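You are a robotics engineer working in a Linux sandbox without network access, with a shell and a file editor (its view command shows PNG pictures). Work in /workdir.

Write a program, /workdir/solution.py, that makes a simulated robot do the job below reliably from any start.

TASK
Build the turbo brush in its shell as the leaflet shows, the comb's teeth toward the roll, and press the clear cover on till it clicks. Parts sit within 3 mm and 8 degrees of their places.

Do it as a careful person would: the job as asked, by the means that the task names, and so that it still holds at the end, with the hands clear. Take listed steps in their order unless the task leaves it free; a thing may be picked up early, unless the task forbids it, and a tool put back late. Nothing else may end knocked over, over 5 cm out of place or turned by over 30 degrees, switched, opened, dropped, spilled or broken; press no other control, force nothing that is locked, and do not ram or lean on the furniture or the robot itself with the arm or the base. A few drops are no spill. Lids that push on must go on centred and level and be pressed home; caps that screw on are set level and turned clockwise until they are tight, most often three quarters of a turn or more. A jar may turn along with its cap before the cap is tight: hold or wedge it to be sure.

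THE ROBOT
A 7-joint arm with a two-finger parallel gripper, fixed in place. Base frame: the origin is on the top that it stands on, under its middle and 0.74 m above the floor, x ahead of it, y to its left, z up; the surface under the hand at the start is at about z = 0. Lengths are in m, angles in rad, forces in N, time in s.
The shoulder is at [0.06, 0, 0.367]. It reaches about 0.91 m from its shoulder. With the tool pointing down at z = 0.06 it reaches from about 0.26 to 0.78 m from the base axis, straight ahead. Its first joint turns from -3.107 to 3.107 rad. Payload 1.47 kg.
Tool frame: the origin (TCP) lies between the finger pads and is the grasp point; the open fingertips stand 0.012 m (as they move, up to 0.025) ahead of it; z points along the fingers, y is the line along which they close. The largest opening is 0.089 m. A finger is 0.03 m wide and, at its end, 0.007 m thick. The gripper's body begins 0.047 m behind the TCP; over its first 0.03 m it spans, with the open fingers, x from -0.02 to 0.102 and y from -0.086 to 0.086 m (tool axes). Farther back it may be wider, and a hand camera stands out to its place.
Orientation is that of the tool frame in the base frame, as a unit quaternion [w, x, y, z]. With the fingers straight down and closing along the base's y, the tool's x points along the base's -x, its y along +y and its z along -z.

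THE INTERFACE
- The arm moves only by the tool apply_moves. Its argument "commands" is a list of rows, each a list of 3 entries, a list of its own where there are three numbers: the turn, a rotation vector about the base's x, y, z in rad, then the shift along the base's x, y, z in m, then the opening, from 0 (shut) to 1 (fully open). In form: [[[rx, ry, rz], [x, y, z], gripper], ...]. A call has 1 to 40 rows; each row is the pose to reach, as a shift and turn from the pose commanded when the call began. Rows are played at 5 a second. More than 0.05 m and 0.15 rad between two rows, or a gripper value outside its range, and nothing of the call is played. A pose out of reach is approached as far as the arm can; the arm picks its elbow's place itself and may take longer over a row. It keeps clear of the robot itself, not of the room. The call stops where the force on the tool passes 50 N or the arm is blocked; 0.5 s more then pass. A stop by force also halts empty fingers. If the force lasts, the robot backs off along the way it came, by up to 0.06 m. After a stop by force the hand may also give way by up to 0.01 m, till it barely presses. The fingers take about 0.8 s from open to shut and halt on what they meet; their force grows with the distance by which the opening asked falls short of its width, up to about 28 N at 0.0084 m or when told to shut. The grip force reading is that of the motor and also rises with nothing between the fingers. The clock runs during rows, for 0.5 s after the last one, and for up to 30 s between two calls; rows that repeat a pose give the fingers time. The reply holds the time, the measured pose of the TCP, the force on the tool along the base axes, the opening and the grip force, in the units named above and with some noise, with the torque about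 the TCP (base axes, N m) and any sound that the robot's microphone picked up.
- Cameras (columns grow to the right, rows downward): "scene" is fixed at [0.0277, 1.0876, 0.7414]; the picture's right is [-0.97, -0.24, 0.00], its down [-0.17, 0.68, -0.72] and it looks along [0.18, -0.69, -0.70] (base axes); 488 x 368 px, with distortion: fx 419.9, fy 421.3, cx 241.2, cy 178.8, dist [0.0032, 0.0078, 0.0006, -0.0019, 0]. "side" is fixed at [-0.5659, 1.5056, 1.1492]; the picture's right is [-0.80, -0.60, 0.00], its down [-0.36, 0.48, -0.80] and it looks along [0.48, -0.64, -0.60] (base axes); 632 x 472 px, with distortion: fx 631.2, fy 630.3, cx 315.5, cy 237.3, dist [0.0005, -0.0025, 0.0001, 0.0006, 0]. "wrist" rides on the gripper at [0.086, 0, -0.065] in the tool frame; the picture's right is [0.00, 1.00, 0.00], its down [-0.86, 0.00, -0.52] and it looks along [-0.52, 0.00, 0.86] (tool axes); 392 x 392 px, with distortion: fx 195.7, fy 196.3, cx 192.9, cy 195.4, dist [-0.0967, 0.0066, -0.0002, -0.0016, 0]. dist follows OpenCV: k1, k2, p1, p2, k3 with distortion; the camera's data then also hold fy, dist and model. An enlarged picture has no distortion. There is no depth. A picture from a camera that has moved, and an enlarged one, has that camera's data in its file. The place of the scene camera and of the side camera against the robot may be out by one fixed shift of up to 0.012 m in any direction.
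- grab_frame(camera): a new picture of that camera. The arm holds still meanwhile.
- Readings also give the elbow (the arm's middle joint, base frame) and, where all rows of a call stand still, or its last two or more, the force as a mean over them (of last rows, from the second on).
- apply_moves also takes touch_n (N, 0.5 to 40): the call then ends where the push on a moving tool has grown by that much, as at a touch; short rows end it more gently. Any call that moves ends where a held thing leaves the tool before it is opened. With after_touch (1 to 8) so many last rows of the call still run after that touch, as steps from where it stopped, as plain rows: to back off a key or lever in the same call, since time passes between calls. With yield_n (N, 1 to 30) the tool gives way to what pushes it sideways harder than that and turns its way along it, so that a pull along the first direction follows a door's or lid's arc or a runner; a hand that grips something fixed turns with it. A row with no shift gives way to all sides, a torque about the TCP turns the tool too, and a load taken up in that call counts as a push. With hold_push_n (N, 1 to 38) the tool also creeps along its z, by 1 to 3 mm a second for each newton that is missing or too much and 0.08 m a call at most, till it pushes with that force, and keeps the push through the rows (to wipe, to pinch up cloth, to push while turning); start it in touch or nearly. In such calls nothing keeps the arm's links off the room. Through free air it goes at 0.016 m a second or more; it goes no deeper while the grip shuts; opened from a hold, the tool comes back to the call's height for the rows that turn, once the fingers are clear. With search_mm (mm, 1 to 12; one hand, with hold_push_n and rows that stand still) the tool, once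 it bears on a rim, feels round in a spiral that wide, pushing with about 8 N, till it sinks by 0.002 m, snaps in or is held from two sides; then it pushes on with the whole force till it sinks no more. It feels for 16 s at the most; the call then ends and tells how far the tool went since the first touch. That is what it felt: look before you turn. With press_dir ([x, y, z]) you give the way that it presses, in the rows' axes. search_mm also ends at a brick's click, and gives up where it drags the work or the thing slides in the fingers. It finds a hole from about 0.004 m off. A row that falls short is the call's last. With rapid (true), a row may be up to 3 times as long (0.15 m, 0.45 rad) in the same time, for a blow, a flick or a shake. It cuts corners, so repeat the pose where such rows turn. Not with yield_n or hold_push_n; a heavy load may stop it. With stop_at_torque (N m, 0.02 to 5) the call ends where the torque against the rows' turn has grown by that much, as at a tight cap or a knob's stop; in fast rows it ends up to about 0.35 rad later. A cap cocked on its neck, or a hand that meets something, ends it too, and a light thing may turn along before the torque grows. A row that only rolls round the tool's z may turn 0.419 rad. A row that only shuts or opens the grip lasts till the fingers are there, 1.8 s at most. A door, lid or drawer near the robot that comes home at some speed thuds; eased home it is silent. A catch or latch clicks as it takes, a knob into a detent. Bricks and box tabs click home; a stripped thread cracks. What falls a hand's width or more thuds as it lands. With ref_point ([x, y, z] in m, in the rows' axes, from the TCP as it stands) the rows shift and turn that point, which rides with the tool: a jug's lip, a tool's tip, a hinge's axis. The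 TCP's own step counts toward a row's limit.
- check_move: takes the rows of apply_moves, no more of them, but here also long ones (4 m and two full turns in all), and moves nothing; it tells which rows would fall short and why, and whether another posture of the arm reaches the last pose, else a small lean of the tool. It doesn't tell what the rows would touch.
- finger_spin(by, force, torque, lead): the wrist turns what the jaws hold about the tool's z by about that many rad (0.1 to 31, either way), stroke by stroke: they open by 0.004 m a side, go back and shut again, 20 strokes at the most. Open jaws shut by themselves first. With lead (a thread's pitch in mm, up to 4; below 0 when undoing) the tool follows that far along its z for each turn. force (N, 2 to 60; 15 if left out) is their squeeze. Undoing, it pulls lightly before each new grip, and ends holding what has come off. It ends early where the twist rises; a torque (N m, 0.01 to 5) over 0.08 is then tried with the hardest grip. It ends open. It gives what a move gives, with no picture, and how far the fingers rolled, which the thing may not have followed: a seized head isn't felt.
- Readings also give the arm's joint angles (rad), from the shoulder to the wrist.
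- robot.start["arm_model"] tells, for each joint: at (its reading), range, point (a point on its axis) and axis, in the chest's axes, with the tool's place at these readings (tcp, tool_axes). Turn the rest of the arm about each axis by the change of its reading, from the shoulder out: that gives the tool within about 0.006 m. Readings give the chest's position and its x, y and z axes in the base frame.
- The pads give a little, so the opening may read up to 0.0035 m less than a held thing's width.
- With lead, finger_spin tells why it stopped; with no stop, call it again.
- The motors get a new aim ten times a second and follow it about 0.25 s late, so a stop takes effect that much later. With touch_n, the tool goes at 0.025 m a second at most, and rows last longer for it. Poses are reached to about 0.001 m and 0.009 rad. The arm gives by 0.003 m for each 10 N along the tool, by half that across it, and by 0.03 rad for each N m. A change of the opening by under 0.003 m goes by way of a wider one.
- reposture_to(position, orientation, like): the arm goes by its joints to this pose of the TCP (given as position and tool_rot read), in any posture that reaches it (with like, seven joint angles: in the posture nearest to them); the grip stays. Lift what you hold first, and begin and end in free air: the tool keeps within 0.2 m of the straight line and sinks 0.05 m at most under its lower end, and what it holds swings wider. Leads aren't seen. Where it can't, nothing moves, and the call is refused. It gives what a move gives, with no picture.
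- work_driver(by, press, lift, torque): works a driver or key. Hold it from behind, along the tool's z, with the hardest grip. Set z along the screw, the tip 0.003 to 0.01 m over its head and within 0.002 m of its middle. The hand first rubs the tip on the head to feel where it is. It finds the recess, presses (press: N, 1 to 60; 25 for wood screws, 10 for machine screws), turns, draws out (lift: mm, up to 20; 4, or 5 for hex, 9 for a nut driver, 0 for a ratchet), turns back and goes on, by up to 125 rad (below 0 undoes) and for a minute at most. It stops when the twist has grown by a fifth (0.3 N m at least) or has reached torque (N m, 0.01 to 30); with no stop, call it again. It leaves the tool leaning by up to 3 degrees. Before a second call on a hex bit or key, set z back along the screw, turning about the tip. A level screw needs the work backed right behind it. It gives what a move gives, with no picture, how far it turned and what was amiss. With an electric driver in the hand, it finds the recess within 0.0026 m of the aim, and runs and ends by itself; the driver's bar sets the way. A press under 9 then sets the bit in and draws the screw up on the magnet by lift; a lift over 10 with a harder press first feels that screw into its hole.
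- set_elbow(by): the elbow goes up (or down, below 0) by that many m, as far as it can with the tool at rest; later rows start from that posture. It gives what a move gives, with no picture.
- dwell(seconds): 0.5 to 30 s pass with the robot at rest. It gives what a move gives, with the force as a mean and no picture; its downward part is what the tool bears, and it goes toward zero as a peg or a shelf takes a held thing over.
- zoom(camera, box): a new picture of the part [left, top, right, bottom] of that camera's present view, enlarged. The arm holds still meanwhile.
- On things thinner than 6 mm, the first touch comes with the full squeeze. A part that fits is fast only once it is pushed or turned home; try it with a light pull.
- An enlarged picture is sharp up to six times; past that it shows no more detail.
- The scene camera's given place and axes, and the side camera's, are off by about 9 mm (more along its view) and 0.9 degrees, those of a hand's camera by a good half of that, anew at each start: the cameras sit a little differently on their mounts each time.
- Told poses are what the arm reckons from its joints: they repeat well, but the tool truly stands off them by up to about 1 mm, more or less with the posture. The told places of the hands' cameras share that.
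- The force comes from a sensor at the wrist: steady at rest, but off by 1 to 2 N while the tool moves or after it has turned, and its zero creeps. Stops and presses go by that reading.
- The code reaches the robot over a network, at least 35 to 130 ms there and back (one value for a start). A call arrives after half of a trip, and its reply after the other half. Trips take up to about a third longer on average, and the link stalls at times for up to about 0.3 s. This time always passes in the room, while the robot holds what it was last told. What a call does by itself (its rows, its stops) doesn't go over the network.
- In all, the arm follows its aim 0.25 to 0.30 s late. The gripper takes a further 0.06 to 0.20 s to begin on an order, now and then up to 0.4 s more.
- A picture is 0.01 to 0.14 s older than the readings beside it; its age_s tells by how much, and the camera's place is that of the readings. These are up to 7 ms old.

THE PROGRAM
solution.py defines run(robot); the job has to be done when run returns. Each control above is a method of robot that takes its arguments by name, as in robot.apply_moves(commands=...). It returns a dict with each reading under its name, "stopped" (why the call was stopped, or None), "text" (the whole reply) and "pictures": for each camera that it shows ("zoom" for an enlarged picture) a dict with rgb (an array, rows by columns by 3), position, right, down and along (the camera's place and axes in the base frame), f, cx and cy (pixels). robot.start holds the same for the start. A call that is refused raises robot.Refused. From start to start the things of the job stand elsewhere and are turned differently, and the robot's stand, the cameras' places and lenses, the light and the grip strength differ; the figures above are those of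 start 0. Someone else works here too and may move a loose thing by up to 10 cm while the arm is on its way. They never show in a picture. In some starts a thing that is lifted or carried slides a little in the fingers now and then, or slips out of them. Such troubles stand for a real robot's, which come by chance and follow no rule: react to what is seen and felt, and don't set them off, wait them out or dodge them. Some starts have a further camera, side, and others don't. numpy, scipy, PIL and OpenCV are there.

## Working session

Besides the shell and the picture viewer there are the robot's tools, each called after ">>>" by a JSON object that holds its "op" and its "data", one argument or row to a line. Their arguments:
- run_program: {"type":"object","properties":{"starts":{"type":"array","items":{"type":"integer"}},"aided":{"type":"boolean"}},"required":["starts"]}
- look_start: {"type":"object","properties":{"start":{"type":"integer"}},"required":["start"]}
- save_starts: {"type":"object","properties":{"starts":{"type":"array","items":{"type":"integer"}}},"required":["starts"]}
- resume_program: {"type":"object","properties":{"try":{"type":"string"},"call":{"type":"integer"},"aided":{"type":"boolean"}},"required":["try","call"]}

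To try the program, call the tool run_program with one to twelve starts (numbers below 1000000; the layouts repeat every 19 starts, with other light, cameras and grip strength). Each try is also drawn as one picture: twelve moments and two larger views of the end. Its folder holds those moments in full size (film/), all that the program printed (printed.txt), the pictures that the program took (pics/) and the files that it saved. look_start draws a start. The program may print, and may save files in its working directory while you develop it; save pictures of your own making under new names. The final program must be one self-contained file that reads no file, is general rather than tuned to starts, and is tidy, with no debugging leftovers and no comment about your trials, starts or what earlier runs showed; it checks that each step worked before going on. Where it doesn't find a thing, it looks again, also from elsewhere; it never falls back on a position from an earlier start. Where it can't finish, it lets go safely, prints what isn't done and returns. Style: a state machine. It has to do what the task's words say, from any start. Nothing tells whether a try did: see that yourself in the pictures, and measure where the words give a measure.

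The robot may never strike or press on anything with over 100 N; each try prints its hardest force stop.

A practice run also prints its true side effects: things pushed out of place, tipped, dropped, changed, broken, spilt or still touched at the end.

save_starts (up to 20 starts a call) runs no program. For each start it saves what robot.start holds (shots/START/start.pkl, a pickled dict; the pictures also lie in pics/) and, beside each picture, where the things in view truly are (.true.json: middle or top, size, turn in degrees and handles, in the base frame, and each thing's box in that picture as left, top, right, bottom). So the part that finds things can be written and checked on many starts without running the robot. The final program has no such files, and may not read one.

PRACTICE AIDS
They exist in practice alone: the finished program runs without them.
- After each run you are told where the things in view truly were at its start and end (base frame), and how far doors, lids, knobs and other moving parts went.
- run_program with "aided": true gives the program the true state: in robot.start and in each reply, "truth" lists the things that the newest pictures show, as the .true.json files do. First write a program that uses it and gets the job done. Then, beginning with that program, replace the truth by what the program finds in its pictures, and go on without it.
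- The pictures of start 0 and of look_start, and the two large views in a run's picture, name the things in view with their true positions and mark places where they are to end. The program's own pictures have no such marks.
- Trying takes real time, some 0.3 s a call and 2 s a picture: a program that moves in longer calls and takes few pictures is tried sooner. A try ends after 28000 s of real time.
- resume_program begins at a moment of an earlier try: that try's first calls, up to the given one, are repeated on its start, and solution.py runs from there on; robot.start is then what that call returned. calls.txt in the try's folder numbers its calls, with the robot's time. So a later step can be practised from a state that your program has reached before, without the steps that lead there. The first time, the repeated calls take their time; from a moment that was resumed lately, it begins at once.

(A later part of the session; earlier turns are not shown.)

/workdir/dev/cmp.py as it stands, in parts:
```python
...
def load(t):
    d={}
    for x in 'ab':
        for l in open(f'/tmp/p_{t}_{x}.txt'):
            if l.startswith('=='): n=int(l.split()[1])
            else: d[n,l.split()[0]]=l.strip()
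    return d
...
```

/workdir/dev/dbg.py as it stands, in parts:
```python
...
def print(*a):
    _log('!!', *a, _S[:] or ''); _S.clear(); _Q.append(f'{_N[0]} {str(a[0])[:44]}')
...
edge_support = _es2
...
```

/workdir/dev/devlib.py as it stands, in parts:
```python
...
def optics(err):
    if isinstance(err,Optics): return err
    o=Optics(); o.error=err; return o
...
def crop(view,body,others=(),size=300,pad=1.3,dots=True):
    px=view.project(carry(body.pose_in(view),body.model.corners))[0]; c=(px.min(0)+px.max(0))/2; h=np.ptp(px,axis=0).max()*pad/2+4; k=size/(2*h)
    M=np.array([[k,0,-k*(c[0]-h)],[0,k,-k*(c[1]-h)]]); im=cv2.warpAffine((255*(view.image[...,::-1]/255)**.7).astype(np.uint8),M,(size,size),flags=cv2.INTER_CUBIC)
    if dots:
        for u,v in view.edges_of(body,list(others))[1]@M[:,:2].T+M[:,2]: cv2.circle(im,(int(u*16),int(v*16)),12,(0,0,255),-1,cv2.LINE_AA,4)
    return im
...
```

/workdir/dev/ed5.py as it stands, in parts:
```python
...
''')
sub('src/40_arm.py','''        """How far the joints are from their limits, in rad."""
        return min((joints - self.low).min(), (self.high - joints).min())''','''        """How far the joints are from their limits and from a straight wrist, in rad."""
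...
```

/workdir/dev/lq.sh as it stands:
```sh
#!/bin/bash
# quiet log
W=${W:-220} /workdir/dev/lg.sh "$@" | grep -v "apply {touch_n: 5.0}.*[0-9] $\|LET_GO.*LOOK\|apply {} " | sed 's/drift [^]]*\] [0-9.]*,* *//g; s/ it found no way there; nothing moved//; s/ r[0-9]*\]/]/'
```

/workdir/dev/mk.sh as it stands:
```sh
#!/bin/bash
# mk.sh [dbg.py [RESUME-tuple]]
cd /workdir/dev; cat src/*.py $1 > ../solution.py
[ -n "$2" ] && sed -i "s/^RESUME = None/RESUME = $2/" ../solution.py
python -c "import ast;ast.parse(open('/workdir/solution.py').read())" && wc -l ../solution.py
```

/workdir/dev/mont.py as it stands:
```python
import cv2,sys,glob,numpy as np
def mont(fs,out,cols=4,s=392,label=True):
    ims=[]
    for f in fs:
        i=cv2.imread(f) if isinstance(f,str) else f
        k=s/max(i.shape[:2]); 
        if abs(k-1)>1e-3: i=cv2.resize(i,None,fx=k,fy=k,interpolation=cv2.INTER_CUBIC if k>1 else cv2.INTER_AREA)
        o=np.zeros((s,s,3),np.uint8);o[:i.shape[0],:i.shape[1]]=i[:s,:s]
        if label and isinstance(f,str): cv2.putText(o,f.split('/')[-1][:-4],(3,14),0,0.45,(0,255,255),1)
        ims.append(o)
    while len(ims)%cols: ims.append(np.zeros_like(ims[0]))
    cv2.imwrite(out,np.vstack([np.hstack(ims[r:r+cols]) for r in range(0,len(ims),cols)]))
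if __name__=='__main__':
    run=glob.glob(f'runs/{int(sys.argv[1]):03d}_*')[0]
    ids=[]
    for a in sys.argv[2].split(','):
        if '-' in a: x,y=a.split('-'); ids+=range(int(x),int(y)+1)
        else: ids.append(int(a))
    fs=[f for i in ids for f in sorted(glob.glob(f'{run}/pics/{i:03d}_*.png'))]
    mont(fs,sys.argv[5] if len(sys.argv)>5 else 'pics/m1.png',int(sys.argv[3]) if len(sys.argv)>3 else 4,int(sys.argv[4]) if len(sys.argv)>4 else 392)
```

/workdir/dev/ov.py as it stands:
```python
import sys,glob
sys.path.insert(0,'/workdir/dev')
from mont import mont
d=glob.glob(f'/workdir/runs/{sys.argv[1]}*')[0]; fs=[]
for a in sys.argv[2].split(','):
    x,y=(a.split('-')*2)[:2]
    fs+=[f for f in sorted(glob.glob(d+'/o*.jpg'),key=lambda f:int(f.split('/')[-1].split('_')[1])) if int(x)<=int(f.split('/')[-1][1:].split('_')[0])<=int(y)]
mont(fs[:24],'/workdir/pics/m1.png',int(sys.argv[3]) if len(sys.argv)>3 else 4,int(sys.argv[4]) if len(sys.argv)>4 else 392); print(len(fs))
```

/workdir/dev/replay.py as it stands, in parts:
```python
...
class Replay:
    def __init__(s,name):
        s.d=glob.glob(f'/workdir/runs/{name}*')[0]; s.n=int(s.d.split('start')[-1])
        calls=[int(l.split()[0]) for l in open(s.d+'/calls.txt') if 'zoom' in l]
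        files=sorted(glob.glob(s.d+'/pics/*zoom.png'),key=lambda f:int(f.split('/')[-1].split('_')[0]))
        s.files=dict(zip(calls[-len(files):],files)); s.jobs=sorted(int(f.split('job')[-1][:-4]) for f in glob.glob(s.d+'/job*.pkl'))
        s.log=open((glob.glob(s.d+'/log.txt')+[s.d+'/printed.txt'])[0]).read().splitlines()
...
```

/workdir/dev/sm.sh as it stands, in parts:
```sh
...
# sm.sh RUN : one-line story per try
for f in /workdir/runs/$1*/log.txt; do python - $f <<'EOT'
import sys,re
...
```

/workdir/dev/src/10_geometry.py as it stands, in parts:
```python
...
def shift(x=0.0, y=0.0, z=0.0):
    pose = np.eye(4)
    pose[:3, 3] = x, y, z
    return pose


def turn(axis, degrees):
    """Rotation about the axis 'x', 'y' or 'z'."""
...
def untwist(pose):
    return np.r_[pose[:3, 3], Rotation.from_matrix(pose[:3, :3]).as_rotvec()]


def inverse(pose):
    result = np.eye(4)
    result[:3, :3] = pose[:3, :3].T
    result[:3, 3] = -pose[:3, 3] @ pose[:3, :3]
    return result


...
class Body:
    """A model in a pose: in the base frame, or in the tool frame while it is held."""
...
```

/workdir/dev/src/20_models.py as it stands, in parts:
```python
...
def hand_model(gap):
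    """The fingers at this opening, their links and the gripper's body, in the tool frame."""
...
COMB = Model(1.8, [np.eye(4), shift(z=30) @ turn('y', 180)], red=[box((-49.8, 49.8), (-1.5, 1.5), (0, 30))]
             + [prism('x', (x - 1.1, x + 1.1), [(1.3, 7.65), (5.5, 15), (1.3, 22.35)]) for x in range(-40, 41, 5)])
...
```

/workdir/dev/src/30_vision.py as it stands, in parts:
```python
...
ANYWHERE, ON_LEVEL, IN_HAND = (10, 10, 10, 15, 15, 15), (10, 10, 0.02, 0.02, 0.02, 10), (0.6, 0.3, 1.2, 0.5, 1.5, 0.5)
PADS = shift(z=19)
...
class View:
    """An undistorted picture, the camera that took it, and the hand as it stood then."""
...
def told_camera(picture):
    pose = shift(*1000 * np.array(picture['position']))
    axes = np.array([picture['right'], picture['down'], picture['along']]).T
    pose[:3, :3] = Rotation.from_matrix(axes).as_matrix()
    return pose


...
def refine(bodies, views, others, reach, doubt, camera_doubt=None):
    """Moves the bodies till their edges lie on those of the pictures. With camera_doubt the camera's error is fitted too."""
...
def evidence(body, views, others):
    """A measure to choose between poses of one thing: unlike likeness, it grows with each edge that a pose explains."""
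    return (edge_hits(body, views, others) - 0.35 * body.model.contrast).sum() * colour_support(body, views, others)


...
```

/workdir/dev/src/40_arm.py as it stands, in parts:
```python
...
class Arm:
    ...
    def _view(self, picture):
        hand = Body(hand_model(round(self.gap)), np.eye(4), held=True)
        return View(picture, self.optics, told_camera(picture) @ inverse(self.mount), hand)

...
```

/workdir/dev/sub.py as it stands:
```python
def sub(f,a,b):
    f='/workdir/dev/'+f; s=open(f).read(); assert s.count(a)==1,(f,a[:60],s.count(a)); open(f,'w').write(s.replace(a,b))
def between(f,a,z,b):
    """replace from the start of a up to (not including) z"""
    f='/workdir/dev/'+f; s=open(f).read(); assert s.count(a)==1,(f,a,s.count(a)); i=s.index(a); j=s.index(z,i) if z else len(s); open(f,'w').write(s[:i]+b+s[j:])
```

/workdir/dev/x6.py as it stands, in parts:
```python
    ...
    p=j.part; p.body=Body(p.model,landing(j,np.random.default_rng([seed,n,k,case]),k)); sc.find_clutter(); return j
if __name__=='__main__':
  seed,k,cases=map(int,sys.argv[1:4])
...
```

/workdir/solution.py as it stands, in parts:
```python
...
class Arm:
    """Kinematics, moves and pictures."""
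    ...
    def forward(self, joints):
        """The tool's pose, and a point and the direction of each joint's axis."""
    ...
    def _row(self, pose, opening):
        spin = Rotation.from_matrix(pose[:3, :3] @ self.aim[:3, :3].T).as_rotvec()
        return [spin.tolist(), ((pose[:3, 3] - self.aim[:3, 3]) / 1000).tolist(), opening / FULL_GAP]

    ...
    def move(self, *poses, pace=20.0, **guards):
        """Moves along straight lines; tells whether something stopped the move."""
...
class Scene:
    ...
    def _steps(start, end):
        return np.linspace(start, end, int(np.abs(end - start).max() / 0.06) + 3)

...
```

```bash
cd /workdir/dev; python ov.py 037_start216 163-167 2 784; cp /workdir/pics/m1.png /workdir/pics/m2.png; python ov.py 037_start218 160-165 2 784; ls /workdir/runs/037_start216/pics | head -80 | tail -40 | tr '\n' ' '
```

```text
2
2
039_zoom.json 039_zoom.png 042_zoom.json 042_zoom.png 043_zoom.json 043_zoom.png 044_zoom.json 044_zoom.png 045_zoom.json 045_zoom.png 046_zoom.json 046_zoom.png 047_zoom.json 047_zoom.png 051_zoom.json 051_zoom.png 052_zoom.json 052_zoom.png 053_zoom.json 053_zoom.png 054_zoom.json 054_zoom.png 055_zoom.json 055_zoom.png 056_zoom.json 056_zoom.png 060_zoom.json 060_zoom.png 061_zoom.json 061_zoom.png 062_zoom.json 062_zoom.png 063_zoom.json 063_zoom.png 064_zoom.json 064_zoom.png 065_zoom.json 065_zoom.png 069_zoom.json 069_zoom.png 
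```

View /workdir/pics/m2.png

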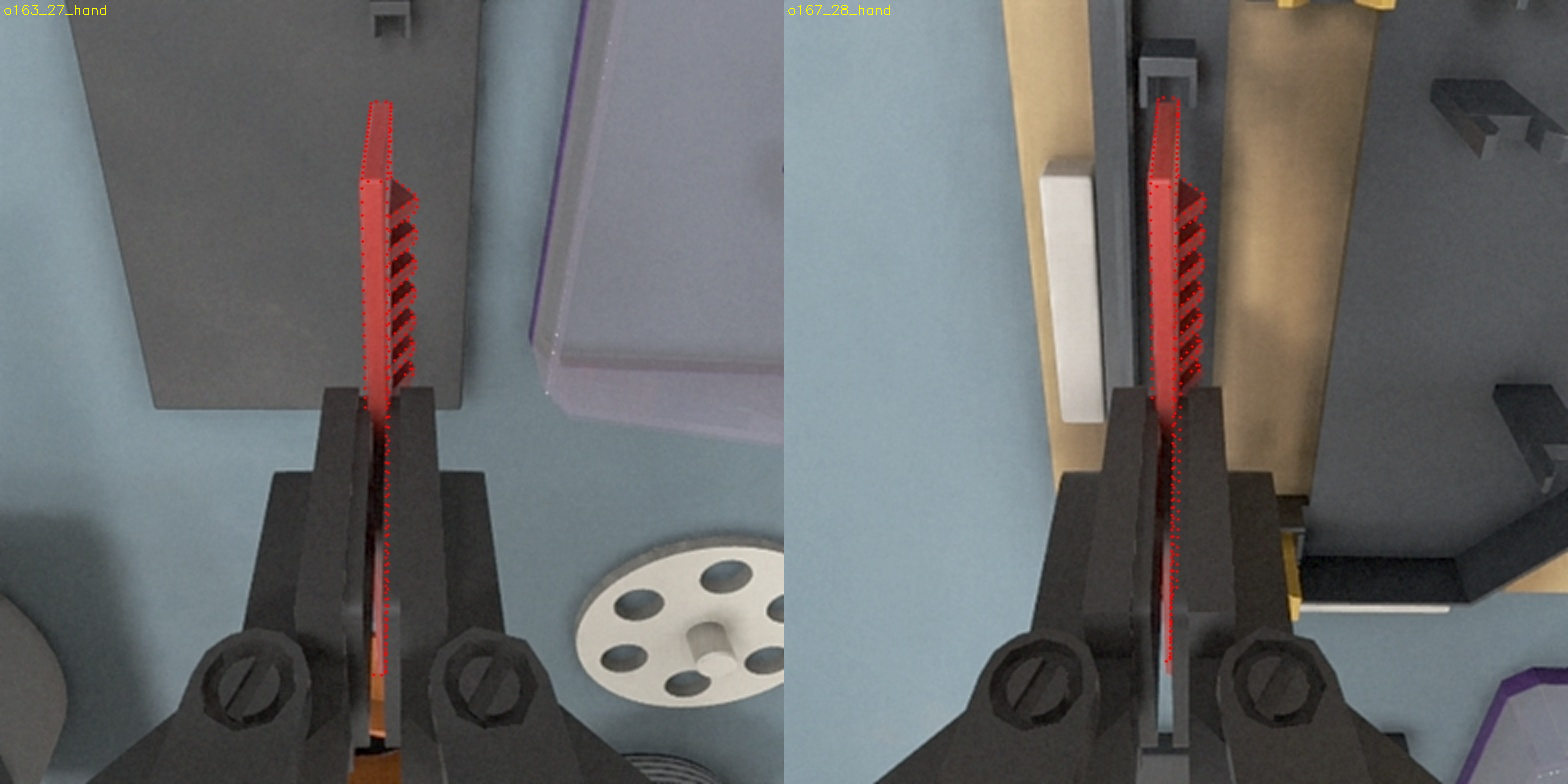

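```bash
cd /workdir/dev; diff src_bak5/20_models.py src/20_models.py; diff src_bak5/30_vision.py src/30_vision.py; cat devlib.py; cat /workdir/runs/037_start216/pics/163_zoom.json; echo; sed -n 160,168p /workdir/runs/037_start216/calls.txt | cut -c1-200; ls /workdir/runs/037_start216/*.pkl | tr '\n' ' '
```

```text
58a59,60
>     swing = np.arcsin((y - 9) / 55) + np.radians(27)
>     knuckle = 35 + 55 * np.sin(swing), 55 * np.cos(swing) - 91
60,63c62,65
<               prism('x', (-15.5, 15.5), [(y + 2, z - 39), (y + 14, z - 39), (y + 18, z - 46), (27, -78), (13, -78)]),
<               prism('x', (-9, 9), [(y + 14, z - 39), (y + 34, z - 57), (y + 42, z - 70), (45, -95), (20, -76)])]
<     housing = np.vstack([box((-20, 20), (-42, 42), (-47,)), box((-37, 37), (-50, 50), (-85, -150))])
<     return Model(12.0, dark=both_sides(finger, 'y') + [housing, box((-60, -37), (-17, 17), (-120, -80))],
---
>               prism('x', (-14.5, 14.5), [(y + 2, z - 39), (y + 14, z - 39), (y + 18, z - 46), (27, -78), (13, -78)]),
>               prism('x', (-8, 8), [(y + 14, z - 39), (y + 32, z - 57), knuckle, (45, -95), (20, -76)])]
>     housing = np.vstack([box((-22, 22), (-43, 43), (-47,)), box((-25, 25), (-51, 51), (-54,)), box((-38, 38), (-51, 51), (-150,))])
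>     return Model(12.0, dark=both_sides(finger, 'y') + [housing, box((-58, -30), (-15, 15), (-120, -80))],
import glob,json,pickle,sys,time
for f in sorted(glob.glob('/workdir/dev/src/*.py')): exec(compile(open(f).read(),f,'exec'))
from mont import mont
np.set_printoptions(suppress=True,precision=2,linewidth=200)
MOUNT=shift(86.3,0,-65); MOUNT[:3,:3]=np.array([[0,1,0],[-0.8559,0,-0.5172],[-0.5172,0,0.8559]]).T
MOUNT[:3,:3]=Rotation.from_matrix(MOUNT[:3,:3]).as_matrix()
def rundir(run): return glob.glob(f'/workdir/runs/{run:03d}_*')[0] if isinstance(run,int) else f'/workdir/runs/{run[0]:03d}_start{run[1]}'
def surveyrun(n): return (15 if n==5 else 16 if n<10 else 17,n)
def zooms(run): return [int(f.split('/')[-1].split('_')[0]) for f in sorted(glob.glob(rundir(run)+'/pics/*zoom.png'))]
def pic(run,i):
    f=glob.glob(f'{rundir(run)}/pics/{i:03d}_*.png')[0]
    j=json.load(open(f[:-4]+'.json')); j['rgb']=cv2.imread(f)[...,::-1].copy(); return j
def optics(err):
    if isinstance(err,Optics): return err
    o=Optics(); o.error=err; return o
def mkview(run,i,err,hand=None):
    p=pic(run,i); v=View(p,optics(err),told_camera(p)@inverse(MOUNT),hand); v.i=i; return v
def draw(view,bodies,others=(),k=2,gamma=0.6,col=None):
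    im=(255*(view.image[...,::-1]/255)**gamma).astype(np.uint8); im=cv2.resize(im,None,fx=k,fy=k,interpolation=cv2.INTER_CUBIC)
    for n,b in enumerate(bodies):
        _,px,_,_=view.edges_of(b,[o for o in [*bodies,*others] if o is not b])
        for u,v in (px+0.5)*k-0.5: cv2.circle(im,(int(round(u*16)),int(round(v*16))),12,col or [(0,0,255),(0,255,0),(255,0,255),(0,255,255),(255,255,0)][n%5],-1,cv2.LINE_AA,4)
    return im
def fit_shape(fn,P,step,sets,fixed=(),iters=(1.0,0.7,0.5,0.4,0.3),sig=1.0,free_cam=False,verbose=True):
    """sets: list of (pose, held, views, others). fits the parameters P and the poses"""
    P=dict(P); names=[k for k in P if k not in fixed]; poses=[s[0].copy() for s in sets]; P0=dict(P)
    errs=[]
    for s in sets:
        if not any(s[2][0].camera_error is e for e in errs): errs.append(s[2][0].camera_error)
    for width in iters:
        m=Model(step,**fn(**P)); V=m.corners
        dV=np.stack([(np.vstack([s for ss in fn(**{**P,k:P[k]+0.01}).values() for s in ss])-V)/0.01 for k in names],-1)
        # express each edge point by two corners of one solid
        E=m.edges; D=np.zeros((len(E),3,len(names))); done=np.zeros(len(E),bool); o=0
        for s in m.solids:
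            rel=s[None]-E[:,None,0]; t=(rel*E[:,None,1]).sum(2); on=np.linalg.norm(rel-t[...,None]*E[:,None,1],axis=2)<1e-5
            sup=((rel*E[:,None,2]).sum(2).max(1)<1e-3)&((rel*E[:,None,3]).sum(2).max(1)<1e-3)
            ta=np.where(on&(t<0),t,-1e9); tb=np.where(on&(t>0),t,1e9); a=ta.argmax(1); b=tb.argmin(1); ta=ta.max(1); tb=tb.min(1)
            ok=(ta>-1e8)&(tb<1e8)&~done&sup; w=(tb/(tb-ta))[:,None,None]
            D[ok]=(w*dV[o+a]+(1-w)*dV[o+b])[ok]; done|=ok; o+=len(s)
        from scipy.spatial import cKDTree
        tree=cKDTree(E[:,0]); n=len(names); N=n+6*len(sets)+6*len(errs); rows=[]
        for si,(s,pose) in enumerate(zip(sets,poses)):
            b=Body(m,pose,s[1]); ei=[e is s[2][0].camera_error for e in errs].index(True)
            for v in s[2]:
                t=edge_terms(v,b,list(s[3]),width*1.5)
                if not t: continue
                pts=carry(inverse(b.pose_in(v)),v.edges_of(b,list(s[3]))[0]); idx=tree.query(pts)[1]
                R=np.zeros((len(pts),N)); R[:,:n]=np.einsum('ni,nik->nk',t[0][:,:3],D[idx]); R[:,n+6*si:n+6*si+6]=t[0][:,:6]
                k=n+6*len(sets)+6*ei; R[:,k:k+6]=t[0][:,6:]
                rows.append((R,*t[1:]))
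        R,off,cl,blur=(np.concatenate(c) for c in zip(*rows))
        stiff=np.r_[np.full(n,sig**-2),np.tile([.01,.01,.01,30,30,30],len(sets)),np.tile([.05,.05,.05,3e3,3e3,3e3] if free_cam else [1e9]*3+[1e14]*3,len(errs))]
        x=np.zeros(N); tot=np.zeros(N); tot[:n]=[P[k]-P0[k] for k in names]
        for spread in np.geomspace(width/1.5,width/4,8):
            sg=np.hypot(spread,blur*0.8); M=cl*np.exp(-0.5*((off-(R@x)[:,None])/sg[:,None])**2); M*=(step/8/sg**2/(M.sum(1)+0.25))[:,None]
            H=(R.T*M.sum(1))@R+np.diag(stiff); x=np.linalg.solve(H,R.T@(M*off).sum(1)-stiff*tot)
        for k,d in zip(names,x): P[k]+=d
        poses=[p@twist(x[n+6*i:n+6*i+6]) for i,p in enumerate(poses)]
        for i,e in enumerate(errs): e[:]=e@twist(x[n+6*len(sets)+6*i:][:6])
    sd=np.sqrt(np.diag(np.linalg.inv(H)))
    if verbose: print(', '.join(f'{k}={P[k]:.2f}(±{s:.2f},{P[k]-P0[k]:+.1f})' for k,s in zip(names,sd)))
    return P,poses
def truth(n):
    T={}
    for cam in ('scene','side','wrist'):
        for t in json.load(open(f'/workdir/shots/{n%19}/pics/000_{cam}.true.json'))['things']: T[(t['name'],tuple(t['centre']))]=t
    return list(T.values())
def start(n): return pickle.load(open(f'/workdir/shots/{n}/start.pkl','rb'))
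def startview(n,cam):
    p=dict(start(n)['pictures'][cam]); K=np.array([[p['f'],0,p['cx']],[0,p['fy'],p['cy']],[0,0,1]]); K2=K.copy(); K2[1,1]=p['f']
    p['rgb']=cv2.undistort(p['rgb'],K,np.array(p['dist'],float),None,K2); return View(p,Optics())
class FakeRobot:
    def __init__(s,n): s.start=start(n)
    def dwell(s,**k): return s.start
    def grab_frame(s,**k): return s.start
def fakearm(n):
    a=Arm(FakeRobot(n)); a.mount=MOUNT; return a
def survey(n):
    c=pickle.load(open('/workdir/dev/calib.pkl','rb'))[n]; r=surveyrun(n); o=optics(c['err']); z=zooms(r); k=len(z)//6*6; H=Body(hand_model(89),np.eye(4),True)
    P=[stitch([pic(r,i) for i in z[j:j+6]]) for j in range(0,k,6)]+[pic(r,i) for i in z[k:]]
    V=[View(p,o,told_camera(p)@inverse(MOUNT),H) for p in P]
    o.table=pickle.load(open('/workdir/dev/tables.pkl','rb'))[n]
    return V[:k//6],V[k//6:],c['shell']
def tpose(n,name,k=0):
    t=[t for t in truth(n) if t['name']==name]
    if len(t)<=k: return None
    return shift(*np.array(t[k]['centre'])*[1e3,1e3,0])@turn('z',t[k]['yaw'])
def best_views(V,pts,k=4):
    sc=[v.sees(pts,[]).mean()+0.01*v.focal/np.mean(v.project(pts)[1]) for v in V]
    return [V[i] for i in np.argsort(sc)[::-1][:k]]
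MODELS={'shell':SHELL,'board':SHELL_BOARD,'stand':STAND,'comb':COMB,'block1':BLOCK,'block2':BLOCK,'roll':ROLL,'turbine':TURBINE,'gear':GEAR,'neck':NECK,'cover':COVER,'comb board':COMB_BOARD,'axle board':AXLE_BOARD,'leaflet':LEAFLET}
def world(n): return {k:Body(MODELS[k],p) for k,p in pickle.load(open('/workdir/dev/poses.pkl','rb'))[n].items()}
def crop(view,body,others=(),size=300,pad=1.3,dots=True):
    px=view.project(carry(body.pose_in(view),body.model.corners))[0]; c=(px.min(0)+px.max(0))/2; h=np.ptp(px,axis=0).max()*pad/2+4; k=size/(2*h)
    M=np.array([[k,0,-k*(c[0]-h)],[0,k,-k*(c[1]-h)]]); im=cv2.warpAffine((255*(view.image[...,::-1]/255)**.7).astype(np.uint8),M,(size,size),flags=cv2.INTER_CUBIC)
    if dots:
        for u,v in view.edges_of(body,list(others))[1]@M[:,:2].T+M[:,2]: cv2.circle(im,(int(u*16),int(v*16)),12,(0,0,255),-1,cv2.LINE_AA,4)
    return im
SHOW={'table':(200,140,60),'clear':(255,170,255),'dark':(60,60,60),'grey':(255,0,0),'white':(255,255,255),'wood':(90,140,180),'brass':(0,255,255),'orange':(0,120,255),'red':(0,0,255),'purple':(200,0,130),'green':(0,170,0)}
def classes(v,mask=None):
    im=sum(v.colours[k][...,None].astype(np.float32)/255*np.float32(c) for k,c in SHOW.items())
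    if mask is not None: im*=0.5+0.5*mask[...,None]
    return im.astype(np.uint8)

160 195.1 s apply_moves
161 197.9 s apply_moves
162 198.9 s dwell
163 198.9 s zoom
164 201.3 s reposture_to
165 204.8 s apply_moves
166 205.9 s dwell
167 205.9 s zoom
168 207.4 s apply_moves
/workdir/runs/037_start216/job104.pkl /workdir/runs/037_start216/job132.pkl /workdir/runs/037_start216/job138.pkl /workdir/runs/037_start216/job144.pkl /workdir/runs/037_start216/job191.pkl /workdir/runs/037_start216/job197.pkl /workdir/runs/037_start216/job234.pkl /workdir/runs/037_start216/job240.pkl /workdir/runs/037_start216/job285.pkl /workdir/runs/037_start216/job291.pkl /workdir/runs/037_start216/job320.pkl /workdir/runs/037_start216/job326.pkl /workdir/runs/037_start216/job332.pkl /workdir/runs/037_start216/job370.pkl /workdir/runs/037_start216/job376.pkl /workdir/runs/037_start216/job382.pkl /workdir/runs/037_start216/job410.pkl /workdir/runs/037_start216/job416.pkl /workdir/runs/037_start216/job422.pkl /workdir/runs/037_start216/job450.pkl /workdir/runs/037_start216/job456.pkl /workdir/runs/037_start216/job462.pkl /workdir/runs/037_start216/job490.pkl /workdir/runs/037_start216/job496.pkl /workdir/runs/037_start216/job505.pkl /workdir/runs/037_start216/job517.pkl /workdir/runs/037_start216/job544.pkl /workdir/runs/037_start216/job58.pkl /workdir/runs/037_start216/job64.pkl /workdir/runs/037_start216/job92.pkl /workdir/runs/037_start216/job98.pkl /workdir/runs/037_start216/start.pkl cat: /workdir/runs/037_start216/pics/163_zoom.json: No such file or directory
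```

```bash
cd /workdir/dev; cat > y1.py <<'EOT'
from devlib import *
import re
def cases(pattern,part='comb'):
    for d in sorted(glob.glob(f'/workdir/runs/{pattern}')):
        calls=[l.split() for l in open(d+'/calls.txt')]; zc=[int(c[0]) for c in calls if c[-1]=='zoom']
        zp=sorted(glob.glob(d+'/pics/*zoom.png'),key=lambda f:int(f.split('/')[-1].split('_')[0]))
        if len(zc)!=len(zp): print('mismatch',d,len(zc),len(zp)); continue
        L=open(d+'/log.txt').read().splitlines()
        for i,l in enumerate(L):
            m=re.match(r'\[(\d+) .*PLAN '+part+r' cost .* w 3.0 seat True grip \[(.*?)\] lean (\d+) 0 ',l)
            if not m or float(m[2].split()[0])!=0: continue
            n=int(m[1]); job=max(int(re.findall(r'job(\d+)',f)[0]) for f in glob.glob(d+'/job*.pkl') if int(re.findall(r'job(\d+)',f)[0])<=n)
            z=pickle.load(open(f'{d}/job{job}.pkl','rb')); ks=[k for k,c in enumerate(zc) if c>n][1:3]
            if 'slipped' in ' '.join(L[i:i+5]): continue
            V=[]
            for k in ks:
                j=json.load(open(zp[k][:-4]+'.json')); j['rgb']=cv2.imread(zp[k])[...,::-1].copy()
                o=optics(z['err']); o.table=z['table']; V.append(View(j,o,told_camera(j)@inverse(z['mount']),Body(hand_model(3),np.eye(4),True)))
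            yield d.split('/')[-1][:12],n,V,float(m[2].split()[2]),z
def off(pose,nom): return (untwist(inverse(PADS)@pose@inverse(nom)@PADS)*[1,1,1,57.3,57.3,57.3]).round(1)
if __name__=='__main__':
  ims=[]
  for name,n,V,gz,z in cases('03[47]_*'):
    noms=[inverse(shift(0,0,gz)@turn('y',180)@turn('z',f)) for f in (0,180)]
    def fit(p,v,doubt):
        b=Body(COMB,p,True); refine([b],[v],[],2.5,doubt); return b
    nom=max(noms,key=lambda p:evidence(fit(p,V[0],IN_HAND),V[:1],[]))
    out=f'{name} {n}'
    for gap,doubt in (3,IN_HAND),(0,IN_HAND):
        p=nom
        for v in V:
            v.hands=[Body(hand_model(gap),np.eye(4),True)]; b=fit(p,v,doubt); p=b.pose
            out+=f' {off(p,nom)}'.replace('  ',' ')
        out+=f' {edge_support(b,[v]):.2f} |'
    ims.append(crop(V[1],b,size=390))
    print(re.sub(' +',' ',out), 'cam',untwist(z['err'])[0].round(1))
  cv2.imwrite('/workdir/pics/m1.png',np.vstack([np.hstack(ims[i:i+4]) for i in range(len(ims)-8,len(ims),4)]))
EOT
python y1.py
```

```text
034_start200 162 [-0.2 -0. 0.1 -0.3 0.3 0.2] [-0.2 -0. 0.2 -0.4 0.2 0.2] 0.76 | [-0.1 -0.1 -0. -0.4 -0.1 0.2] [-0.1 -0.1 -0.1 -0.4 -0.2 0.3] 0.78 | cam -3.0
034_start201 152 [-0.2 -0.3 0.1 -0.2 -0.1 -0.1] [-0.2 -0.5 0.1 -0. -0.1 0.2] 0.76 | [-0. -0.2 -0.2 -0.1 -0.2 -0.2] [ 0.1 -0.3 -0.3 -0. -0.2 -0.1] 0.77 | cam -6.1
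034_start202 191 [-0.2 0.4 -0.4 0. -0.1 0.1] [-0.1 0.5 -0.4 0.2 -0.3 0. ] 0.75 | [-0. 0.2 -0.7 0. -0.2 0.3] [ 0.1 0.2 -0.9 0.1 -0.4 0.4] 0.75 | cam 0.7
034_start203 156 [-0.2 0. 0.4 0.5 0.2 -0.3] [-0.3 0.5 0.6 0.4 0.8 -1. ] 0.72 | [-0.2 0.1 0.1 0.6 -0.1 -0.3] [-0.2 0.2 0.2 0.5 -0.2 -0.4] 0.74 | cam -1.8
034_start205 156 [ 0.2 0.6 0.7 0.1 -0.1 -0.1] [ 0.1 0.6 0.9 0.2 -0.1 -0.1] 0.75 | [ 0.4 0.2 0.3 0. -0.2 0.4] [ 0.4 0.2 0.2 0.1 -0.3 0.4] 0.74 | cam 0.5
034_start205 210 [-0.6 0.6 0.1 0.2 0. -0.2] [-0.5 0.6 -0.1 0.2 -0.2 -0. ] 0.76 | [-0.5 0.5 -0.1 0.2 -0.6 -0. ] [-0.5 0.6 -0.2 0.2 -0.4 -0.1] 0.78 | cam 0.5
034_start206 354 [0. 0. 0. 0. 0. 0.] [0. 0. 0. 0. 0. 0.] 0.00 | [0. 0. 0. 0. 0. 0.] [0. 0. 0. 0. 0. 0.] 0.00 | cam -3.5
034_start206 419 [-0.2 -0.7 0.4 -0.3 0.7 0.1] [-0.3 -0.7 0.9 -0.3 1.5 0. ] 0.75 | [-0.1 -0.6 0.1 -0.2 0. -0.1] [-0. -0.7 0.1 -0.3 -0. 0.1] 0.76 | cam -3.5
034_start208 214 [-0.4 -0.1 0.2 0.1 -0.2 0.2] [-0.4 -0.2 0.4 -0. -0.4 0.1] 0.77 | [-0.3 -0.1 0.1 0.1 -0.4 0.1] [-0.4 -0.1 0.3 0. -0.5 0. ] 0.76 | cam 6.2
034_start209 215 [-0. 0.5 0.4 -0. -0.1 -0.5] [-0.1 0.6 0.4 0.1 -0.3 -0.6] 0.72 | [ 0.2 0. -0.1 -0.1 -0.2 0.1] [ 0.3 0. -0.3 0.1 -0.3 0.1] 0.79 | cam -1.4
037_start210 200 [ 0. -0.4 1. -0.1 1. 0.5] [-0.1 -0.5 1.6 0. 2.1 0.6] 0.74 | [ 0.3 -0.2 0.4 -0.1 -0.4 0.3] [ 0.4 -0.2 0.3 -0. -0.6 0.3] 0.78 | cam 2.7
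037_start211 302 [-0.5 -0. -0.9 -0.1 0.1 0.1] [ 0.2 -0.1 0.2 -0.2 -0.3 -0.2] 0.11 | [-0.5 -0. -0.9 -0.1 0.1 0.1] [ 0.2 -0.1 0.2 -0.2 -0.3 -0.2] 0.11 | cam 5.6
037_start212 216 [-0.1 0.5 0.2 -0.3 -0. 0.3] [-0.2 0.6 0.4 -0.4 -0.1 0.1] 0.73 | [-0.1 0.6 0.1 -0.3 -0.2 0.2] [-0.1 0.6 0.2 -0.4 -0.4 0. ] 0.74 | cam 3.0
037_start213 311 [ 0. 0.7 0.1 0.4 -0.1 -0.2] [ 0.4 0.7 1.7 0.5 0.1 -0.2] 0.79 | [ 0.2 0.3 -0.2 0.4 0. 0.3] [ 0.7 0.4 1.1 0.4 -0. 0.3] 0.82 | cam -0.6
037_start216 150 [ 0.1 -0.9 0.2 -0.4 0.1 0.7] [-0. -1.4 1.1 0.1 2.3 1.4] 0.65 | [-0. -0.4 0.3 -0.3 -0.5 0.1] [ 0. -0.6 0.3 -0.2 -0.7 0.1] 0.78 | cam 3.4
037_start216 203 [-0.1 -0.5 -0.3 -0.2 0.2 0.3] [-0.2 -1.3 0.6 0. 3.6 1.3] 0.63 | [-0.2 -0.3 -0.2 -0.2 0.1 -0. ] [-0.2 -0.5 -0.3 -0.2 -0.1 0. ] 0.78 | cam 3.4
037_start216 246 [-0. -0.6 -0.2 0.2 -0.2 0.2] [-0.2 -1.4 0.8 0.6 3.1 1.3] 0.63 | [-0.1 -0.4 -0.1 0.2 -0.2 -0.1] [-0.1 -0.5 -0.2 0.3 -0.3 0.1] 0.78 | cam 3.4
037_start216 297 [ 0. -0.6 -0. -0.2 0.3 0.2] [-0.1 -1.3 0.8 0. 3.3 1.3] 0.64 | [-0. -0.4 0.1 -0.1 0.2 -0.1] [ 0. -0.5 -0. -0.2 0.2 0.1] 0.77 | cam 3.4
037_start217 152 [ 0.1 0.3 -0.7 0.2 0.1 -0.1] [ 0.1 0.3 -0.6 0.1 0.1 -0. ] 0.73 | [ 0.1 0.2 -0.7 0.1 0. 0. ] [ 0.2 0.2 -0.8 0.1 -0.2 0.1] 0.75 | cam -2.7
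037_start218 150 [-0.3 0.8 0.6 0.2 0.2 -0. ] [-0.3 1.6 1.4 -0.2 3.3 -1.5] 0.61 | [-0.3 0.6 0.6 0.1 -0.1 0.2] [-0.5 0.7 0.9 0.1 -0.1 0.1] 0.75 | cam -3.0
037_start218 226 [-0.5 0.5 0.2 -0.1 -0.3 0.3] [-0.4 1. -0. -0.1 -0. -0.3] 0.61 | [-0.4 0.6 -0. -0.1 -0.5 0.1] [-0.4 0.7 -0. -0.1 -0.3 0.1] 0.75 | cam -3.0
037_start218 284 [-0.1 0.6 0.2 0.1 0. 0.2] [-0.2 0.8 0.3 0. 0.1 -0.1] 0.62 | [-0.1 0.5 0.3 0.1 0. 0.3] [-0.2 0.7 0.3 0. -0.1 0.2] 0.76 | cam -3.0
037_start219 162 [-0. -0.4 0.3 -0.5 -0.6 0.3] [-0.1 -0.6 0.4 -0.7 -0.6 0.3] 0.76 | [-0.1 -0.3 0.4 -0.5 -0.5 0.1] [-0.1 -0.5 0.5 -0.7 -0.6 0.2] 0.77 | cam 6.5
```

```bash
cd /workdir/dev; cp -r src src_bak6; python - <<'EOT'
from sub import *
sub('src/40_arm.py',"""        hand = Body(hand_model(round(self.gap)), np.eye(4), held=True)
""","""        \"\"\"What shows through a narrow slit between the fingers is of no use, so such fingers count as shut.\"\"\"
        hand = Body(hand_model(round(self.gap) if self.gap > 5 else 0), np.eye(4), held=True)
""")
EOT
W=330 ./lq.sh 037_start211 170 240; echo; W=300 ./lq.sh 037_start212 300 450 ; echo; W=300 ./lq.sh 037_start215 300 345
```

```text
[173 t236] LOOK earing block [102.87 170.62 8.51 69.44 -69.42 -69.3 ] off seat [218.5 120. ] [loc 0.70] -> PLAN
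[179 t236] PLAN earing block cost 4.3 w 8.0 seat False grip [-0. 19.46 33.21] lean 60 30 to [ 70. -210. 0.] -> PICK cpu 4
[188 t260] PICK earing block gap 7.9 [edge 0.81, edge 0.81] -> CARRY
[191 t262] refused reposture_to [-0.01 0.77 0. 1.81 -1.97 0.72 2.55] [-0.68 0.43 -0.01 2.21 -1.23 0.41 -1.14] [ 708. -102. 112.] [ 439.18 -352.31 118. ]
[193 t263] refused reposture_to [-0.01 0.71 -0. 1.83 -1.97 0.73 2.55] [-0.68 0.39 -0.01 2.2 -1.23 0.45 -1.14] [ 717. -105. 148.] [ 443.19 -365.92 141.91]
[195 t264] refused reposture_to [ 0. 0.59 -0.01 1.85 -1.97 0.77 2.56] [-0.68 0.35 -0.01 2.18 -1.23 0.49 -1.14] [ 729. -112. 221.] [ 446.62 -380.99 170.72]
[197 t269] refused reposture_to [ 0.04 0.3 0. 2.21 -1.99 0.83 2.63] [-0.66 0.1 -0. 2.4 -0.95 0.5 -1.42] [641. -97. 250.] [ 411.53 -326.63 208. ]
[199 t270] refused reposture_to [ 0.04 0.27 0. 2.19 -1.98 0.84 2.62] [-0.66 0.08 -0. 2.37 -0.95 0.53 -1.42] [648. -98. 275.] [ 414.66 -336.7 224.81]
[201 t271] refused reposture_to [ 0.04 0.21 -0. 2.17 -1.98 0.86 2.62] [-0.66 0.06 -0. 2.34 -0.95 0.57 -1.42] [ 660. -103. 328.] [ 417.61 -347.81 244.97]
[202 t271] refused reposture_to [ 0.04 0.21 -0. 2.17 -1.98 0.86 2.62] 0 [ 660. -103. 328.] [ 411.53 -326.63 208. ]
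[202 t271] !! CARRY: there is no free way for the arm [hand 0.54 [-0.1 0.3 0.2 -0.1 -0.1 -0.1], gap 7.9 q [ 0.04 0.21 -0. 2.17 -1.98 0.86 2.62]]
[203 t272] RECOVER earing block -> CARRY
[206 t273] refused reposture_to [ 0.04 0.21 -0. 2.17 -1.98 0.86 2.62] [-0.64 0.38 0. 2.28 -1.23 0.43 -1.08] [ 660. -103. 327.] [ 438.48 -318.07 118.19]
[208 t275] refused reposture_to [ 0.04 0.19 -0. 2.16 -1.98 0.87 2.62] [-0.64 0.35 0. 2.26 -1.23 0.47 -1.08] [ 663. -104. 347.] [ 444.34 -332.37 141.41]
[210 t276] refused reposture_to [ 0.04 0.13 -0. 2.14 -1.98 0.88 2.62] [-0.64 0.31 0. 2.24 -1.23 0.51 -1.08] [ 667. -107. 390.] [ 449.88 -348.43 169.47]
[212 t280] refused reposture_to [ 0.07 -0.13 0.03 2.45 -1.96 0.94 2.64] [-0.64 0.1 0.04 2.38 -0.92 0.54 -1.39] [579. -91. 390.] [ 427.35 -308.72 208.19]
[214 t282] refused reposture_to [ 0.07 -0.14 0.03 2.43 -1.95 0.93 2.64] [-0.64 0.08 0.04 2.36 -0.92 0.57 -1.39] [586. -92. 406.] [ 430.16 -318.71 224.99]
[216 t283] refused reposture_to [ 0.07 -0.15 0.03 2.37 -1.95 0.95 2.63] [-0.64 0.06 0.04 2.33 -0.92 0.6 -1.39] [598. -94. 440.] [ 432.78 -330.2 245.06]
[217 t283] refused reposture_to [ 0.07 -0.15 0.03 2.37 -1.95 0.95 2.63] 0 [598. -94. 440.] [ 427.35 -308.72 208.19]
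[217 t283] !! CARRY: there is no free way for the arm [hand 0.69 [-0.2 0.4 0.3 0. -0.3 -0. ], gap 7.9 q [ 0.07 -0.15 0.03 2.37 -1.95 0.95 2.63]]
[218 t284] RECOVER earing block -> CARRY
[222 t293] CARRY earing block [hand 0.72 [-0. 0.1 0. 0.1 -0.3 0. ]] -> SET_DOWN
[225 t294] apply {touch_n: 2.5} [ 84.56 -222.94 33.17] F [-0.35 0.21 0.3 ] T [-0.03 -0.01 -0.01] 7.9 TOUCH 14
[225 t298] SET_DOWN earing block [hand 0.72 [ 0. 0. 0.1 0.1 0.2 -0. ]] -> LET_GO
[228 t303] LOOK earing block [ 70.19 -209.7 -0.16 0.48 -0.03 -134.58] off seat [164.3 45.4] -> REVIEW
[237 t317] REVIEW earing block [0.9 1.1]+ [164.3 45.4]- [237.6 2.8]- [246.4 1.3]- [217.5 2.3]- [222.4 1.6]- [322.7 10.9]- [lik 0.72] -> LOOK

[302 t429] LOOK gear [-299.07 158.01 34.4 0.5 -0.1 178.03] off seat [298.7 2. ] [loc 0.63, loc 0.66] -> PLAN cpu 4
[308 t429] PLAN gear cost 0.3 w 8.0 seat True grip [-0. -0. 33.87] lean 1 0 to [-56. -16. 36.] -> PICK
[317 t447] PICK gear gap 8.0 [edge 0.79, edge 0.79] -> CARRY
[320 t448] repos {} [-147.15 80.75 138.54] F [ 2.9 -2. -0.4] T [0.12 0.27 0.02] 0.0 the held thing left the tool; the commanded pose is now the measured o 
[320 t451] !! CARRY: the arm was stopped on its way (the held thing left the tool; the commanded pose is now the measured one) [hand 0.67 [-0.2 0.5 0.4 -0.1 0. 0.3], gap 0.0 q [0.69 0.27 0. 2.31 0. 0.56 0.92]]
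[322 t453] RECOVER gear -> SURVEY
[354 t471] SURVEY gear gear [-228. 121. 22.] rbine [-259. 67. 33.] neck [-176. 104. 28.] cover [265. 122. -2.] boards [array([182., -76.]), array([-258., 81.])] [sea 0.65, sea 0.68, sea 0.81, sea 0.79, sea 0.70, sea 0.61] -> LOOK cpu 15
[354 t471] LOOK gear [-228.27 121.24 21.97 -40.22 50.94 110.76] off seat [220.5 62.5] -> REVIEW
[363 t498] REVIEW gear [0.6 1.3]+ [1. 0.6]+ [0.5 0.4]+ [0.9 0.2]+ [220.5 62.5]- [249.4 2.3]- [179.2 177.3]- [lik 0.77, lik 0.76, lik 0.69, lik 0.79] -> LOOK
[375 t515] LOOK gear [-227.38 120.68 23.37 -66.36 13.96 126.88] off seat [219.4 65. ] [loc 0.59, loc 0.57] -> PLAN cpu 7
[381 t515] PLAN gear cost 4.5 w 37.6 seat False grip [13.96 0. 16.64] lean 14 40 to [ 30. -190. 19.] -> PICK cpu 3
[390 t541] PICK gear gap 33.3 [edge 0.84, edge 0.84] -> CARRY
[394 t551] CARRY gear [hand 0.82 [-0.5 0.5 -0.3 0.3 -0.9 -0.4]] -> SET_DOWN
[397 t552] apply {touch_n: 2.5} [ 40.75 -179.49 34.88] F [0.2 0.3 0.5] T [-0.03 -0.02 0.03] 33.3 TOUCH 13
[397 t555] SET_DOWN gear [hand 0.81 [-0.3 0.2 1.2 -0.2 -1.4 0.2]] -> LET_GO
[412 t575] LOOK gear [ 29.79 -190.09 18.7 -0.18 0.21 46.35] off seat [194.9 46.4] [loc 0.63, loc 0.66] -> PLAN cpu 3
[418 t575] PLAN gear cost 0.3 w 8.0 seat True grip [-0. -0. 33.87] lean 0 0 to [-56. -16. 36.] -> PICK
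[427 t590] apply {touch_n: 12} [ 29.97 -190.98 110.44] F [-0. 0.2 0.2] T [-0.03 -0. -0. ] 0.0 stopped in row 5: the held thing left the tool; the commanded pose is 
[427 t593] !! PICK: the hand fell short (stopped in row 5: the held thing left the tool; the commanded pose is now the measured one) [edge 0.83, edge 0.83, gap 0.0 q [ 0.04 0.52 -0.01 2.03 0.01 0.59 0.79]]
[429 t595] RECOVER gear -> SURVEY

[307 t505] PICK turbine gap 42.8 [edge 0.71, edge 0.71] -> CARRY
[311 t509] refused reposture_to [-0.08 0.08 -0.05 2.66 -1.18 0. -0.51] [-0.63 0.24 -0.05 2.5 -2.85 -0.54 0.63] [470. 14. 153.] [ 268.46 -101.46 124.13]
[313 t510] refused reposture_to [-0.08 0.07 -0.06 2.62 -1.19 -0. -0.49] [-0.63 0.21 -0.05 2.47 -2.85 -0.57 0.63] [493. 12. 173.] [ 281.9 -108.97 136.88]
[315 t511] refused reposture_to [-0.07 0.03 -0.05 2.54 -1.18 -0.12 -0.5 ] [-0.63 0.18 -0.04 2.43 -2.85 -0.6 0.63] [541. 40. 235.] [ 296.54 -117.04 152.74]
[317 t513] refused reposture_to [ 0.14 -0.06 -0.17 2.65 -0.53 -0.11 -1.07] [-0.55 0.25 -0.05 2.12 -2.94 -0.89 0.84] [541. 34. 254.] [ 349.38 -140.87 214.13]
[319 t514] refused reposture_to [ 0.2 -0.07 -0.23 2.61 -0.52 -0.17 -1.07] [-0.55 0.22 -0.05 2.11 -2.94 -0.9 0.84] [566. 44. 291.] [ 354.5 -142.58 224.97]
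[320 t515] !! CARRY: the arm was stopped on its way (None) [hand 0.76 [-0.4 -0. -0.2 0. -0.1 -0. ], gap 42.8 q [ 0.21 -0.09 -0.24 2.51 -0.6 -0.27 -1. ]]
[321 t517] RECOVER turbine -> CARRY
[324 t518] refused reposture_to [ 0.19 -0.08 -0.19 2.52 -0.55 -0.28 -1.05] [-0.63 0.24 -0.05 2.5 -2.85 -0.54 0.63] [600. 71. 363.] [ 268.4 -101.44 124.16]
[328 t526] CARRY turbine [hand 0.77 [-0.1 0.1 0. 0. -0.1 -0.1]] -> SET_DOWN
[332 t529] apply {touch_n: 3} [-3.49 11.46 54. ] F [ 0.1 -0.2 0.7] T [ 0.02 -0.02 -0. ] 42.8 TOUCH 12
[334 t534] SET_DOWN turbine [hand 0.72 [ 0.2 -0.1 -0.2 -0. 0. 0.2], hand 0.66 [ 0.1 0. -0.1 0. 0.1 -0.1]] -> LET_GO
[344 t549] LOOK turbine [-16.36 11.64 35.61 0. -0.11 0.07] off seat [0.6 0.1] [loc 0.76] -> LOOK
[344 t549] LOOK hose neck [-104.75 195.1 19.18 2.2 2.76 -73.95] off seat [162. 163.6] -> REVIEW
```

```bash
cd /workdir/dev; grep -h "refused" /workdir/runs/03[4-7]_*/log.txt | wc -l; for d in /workdir/runs/03[3-7]_*; do grep -H "refused" $d/log.txt | awk -F'[][ ]+' '{n=$2; if (n>last+4) print; last=n}' | sed -E 's/.*runs.//; s/.log.txt//; s/ t[0-9]+ r[0-9]+//; s/ +/ /g; s/refused reposture_to//' | cut -c1-220; done; cat mkd.sh
```

```text
63
034_start202:[358]  it found no way there; nothing moved [-0.48 0.15 -0.09 2.57 -1.16 0.09 -0.85] [-1.06 0.34 -0.02 2.35 -2.69 -0.57 0.07] [ 446. -192. 146.] [ 265.66 -207.4 122.13]
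034_start205:[269]  it found no way there; nothing moved [ 0.08 0.25 -0.28 2.5 -2.85 -0.71 1.07] [-0.29 0.23 -0.14 2.44 -1.57 0.2 -0.43] [251. 11. 141.] [ 487.49 -173.19 141.45]
034_start207:[751]  it found no way there; nothing moved [-0.56 0.05 -0.09 2.74 -0.07 0.18 0.15] [-0.91 0.15 -0.12 2.6 -2.92 -0.55 0.33] [ 359. -226. 132.] [ 188.69 -140.58 131.65]
034_start209:[113]  it found no way there; nothing moved [ 1.9 0.99 -0.03 1.36 -0.42 1.75 2.77] [ 1.77 0.55 0. 1.92 -0.32 1.13 -0.4 ] [ 32. 441. 112.] [ 31.78 441.12 119.22]
035_start1:[236]  it found no way there; nothing moved [-0.17 0.56 0.07 2.2 0.7 1.3 -2.83] [0.62 0.86 0. 1.39 0.3 1.33 0.5 ] [372. 113. 112.] [459.77 371.91 117.91]
035_start15:[158]  it found no way there; nothing moved [-1.27 -0.48 -0. 2.31 0.05 1.05 -0.24] [-1.29 -0.75 0.03 2.61 0.06 1.11 -0.24] [ 186. -379. 419.] [ 162.12 -288.14 364.26]
035_start17:[333]  it found no way there; nothing moved [-2.06 0.62 0.01 2.1 1.53 1. -2.65] [-0.79 0.55 -0. 1.92 0.33 1.13 0.39] [ -22. -520. 112.] [ 410.33 -269.32 119.38]
035_start17:[446]  it found no way there; nothing moved [-1.25 -0.2 -0.04 2. 0.16 1. -1.31] [-1.3 -1.07 0. 2.72 0.17 1.45 -1.32] [ 221. -473. 458.] [ 153.05 -184.83 364.25]
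035_start9:[257]  it found no way there; nothing moved [-0.57 0.8 0.04 2.03 -1.42 -0.99 0.18] [-0.23 0.57 0.01 2.12 -1.33 -0.25 -0.47] [603. -37. 182.] [623.47 10.69 130.17]
037_start211:[191]  it found no way there; nothing moved [-0.01 0.77 0. 1.81 -1.97 0.72 2.55] [-0.68 0.43 -0.01 2.21 -1.23 0.41 -1.14] [ 708. -102. 112.] [ 439.18 -352.31 118. ]
037_start213:[404]  it found no way there; nothing moved [-0.28 1.25 0.01 0.68 -0.38 1.13 -1.75] [-0.46 0.52 0. 1.92 0. 0.7 1.11] [ 756. -270. 136.] [ 551.5 -241.4 137.33]
037_start214:[19]  it found no way there; nothing moved [-0.6 -0.05 -0.07 2.59 0.17 0.97 0.26] [-1.64 -0.84 0.01 2.81 0.33 1.4 0.89] [ 294. -152. 168.] [ 122.43 -190.04 293.75]
037_start215:[311]  it found no way there; nothing moved [-0.08 0.08 -0.05 2.66 -1.18 0. -0.51] [-0.63 0.24 -0.05 2.5 -2.85 -0.54 0.63] [470. 14. 153.] [ 268.46 -101.46 124.13]
037_start215:[324]  it found no way there; nothing moved [ 0.19 -0.08 -0.19 2.52 -0.55 -0.28 -1.05] [-0.63 0.24 -0.05 2.5 -2.85 -0.54 0.63] [600. 71. 363.] [ 268.4 -101.44 124.16]
037_start218:[537]  it found no way there; nothing moved [ 0.5 0.87 0.06 1.13 -0.79 0.7 -2.03] [0.13 0.2 0.02 2.18 1.1 0.84 0.83] [770. 351. 280.] [545.61 195.88 245.51]
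#!/bin/bash
# mkd.sh run call "DROPS dict" n_seated_to_stop
cd /workdir/dev; ./mk.sh dbg.py "('$1',$2,'${5:-PLAN}')"; cat >> ../solution.py <<EOT
DROPS.update($3)
_look0 = Job.look
def _look1(self):
    if sum(p.seated for p in self.scene.parts) >= $4: return State.DONE
    return _look0(self)
Job.look = _look1
EOTgrep: /workdir/runs/036_start0/log.txt: No such file or directory
```

```bash
cd /workdir/dev; sed -n 188,192p /workdir/runs/037_start211/calls.txt; sed -n 309,312p /workdir/runs/037_start215/calls.txt; cat > exp_path.py <<'EOT'

import pickle
np.set_printoptions(suppress=True,precision=2,linewidth=200)
def run(robot):
    st=pickle.load(open(RUN+'/start.pkl','rb'))
    class R:
        start=st; Refused=robot.Refused
        def __getattr__(s,n): return getattr(robot,n)
    arm=Arm(R()); arm.opening=0
    print(arm.joints)
    path=Scene._steps(arm.joints,np.array(GOAL))
    poses=[arm.forward(q)[0] for q in path]
    track=np.array([p[:3,3] for p in poses]); print(len(path),'bulge',np.linalg.norm(track - np.linspace(track[0], track[-1], len(track)), axis=1).max(),'z',track[:,2].min(),track[:,2].max())
    poses=poses[2::2]
    r=robot.check_move(commands=[arm._row(p,0) for p in poses]); print(r['text'][:600])
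    for k in range(0,len(poses),12):
        arm.move(*poses[k:k+12],pace=40); print(arm.joints,path[2::2][min(k+11,len(poses)-1)],arm.reading['stopped'],arm.reading['time'],untwist(inverse(arm.tool)@poses[min(k+11,len(poses)-1)]))
EOT
cat src/*.py > ../solution.py; echo "RUN='/workdir/runs/037_start211'; GOAL=[-0.68,0.43,-0.01,2.21,-1.23,0.41,-1.14]" >> ../solution.py; cat exp_path.py >> ../solution.py
```

```text
188 260.4 s apply_moves
189 261.5 s dwell
190 261.6 s zoom
191 262.9 s reposture_to
192 264.0 s reposture_to
309 506.0 s zoom
310 509.1 s reposture_to
311 510.2 s reposture_to
312 511.4 s reposture_to
```

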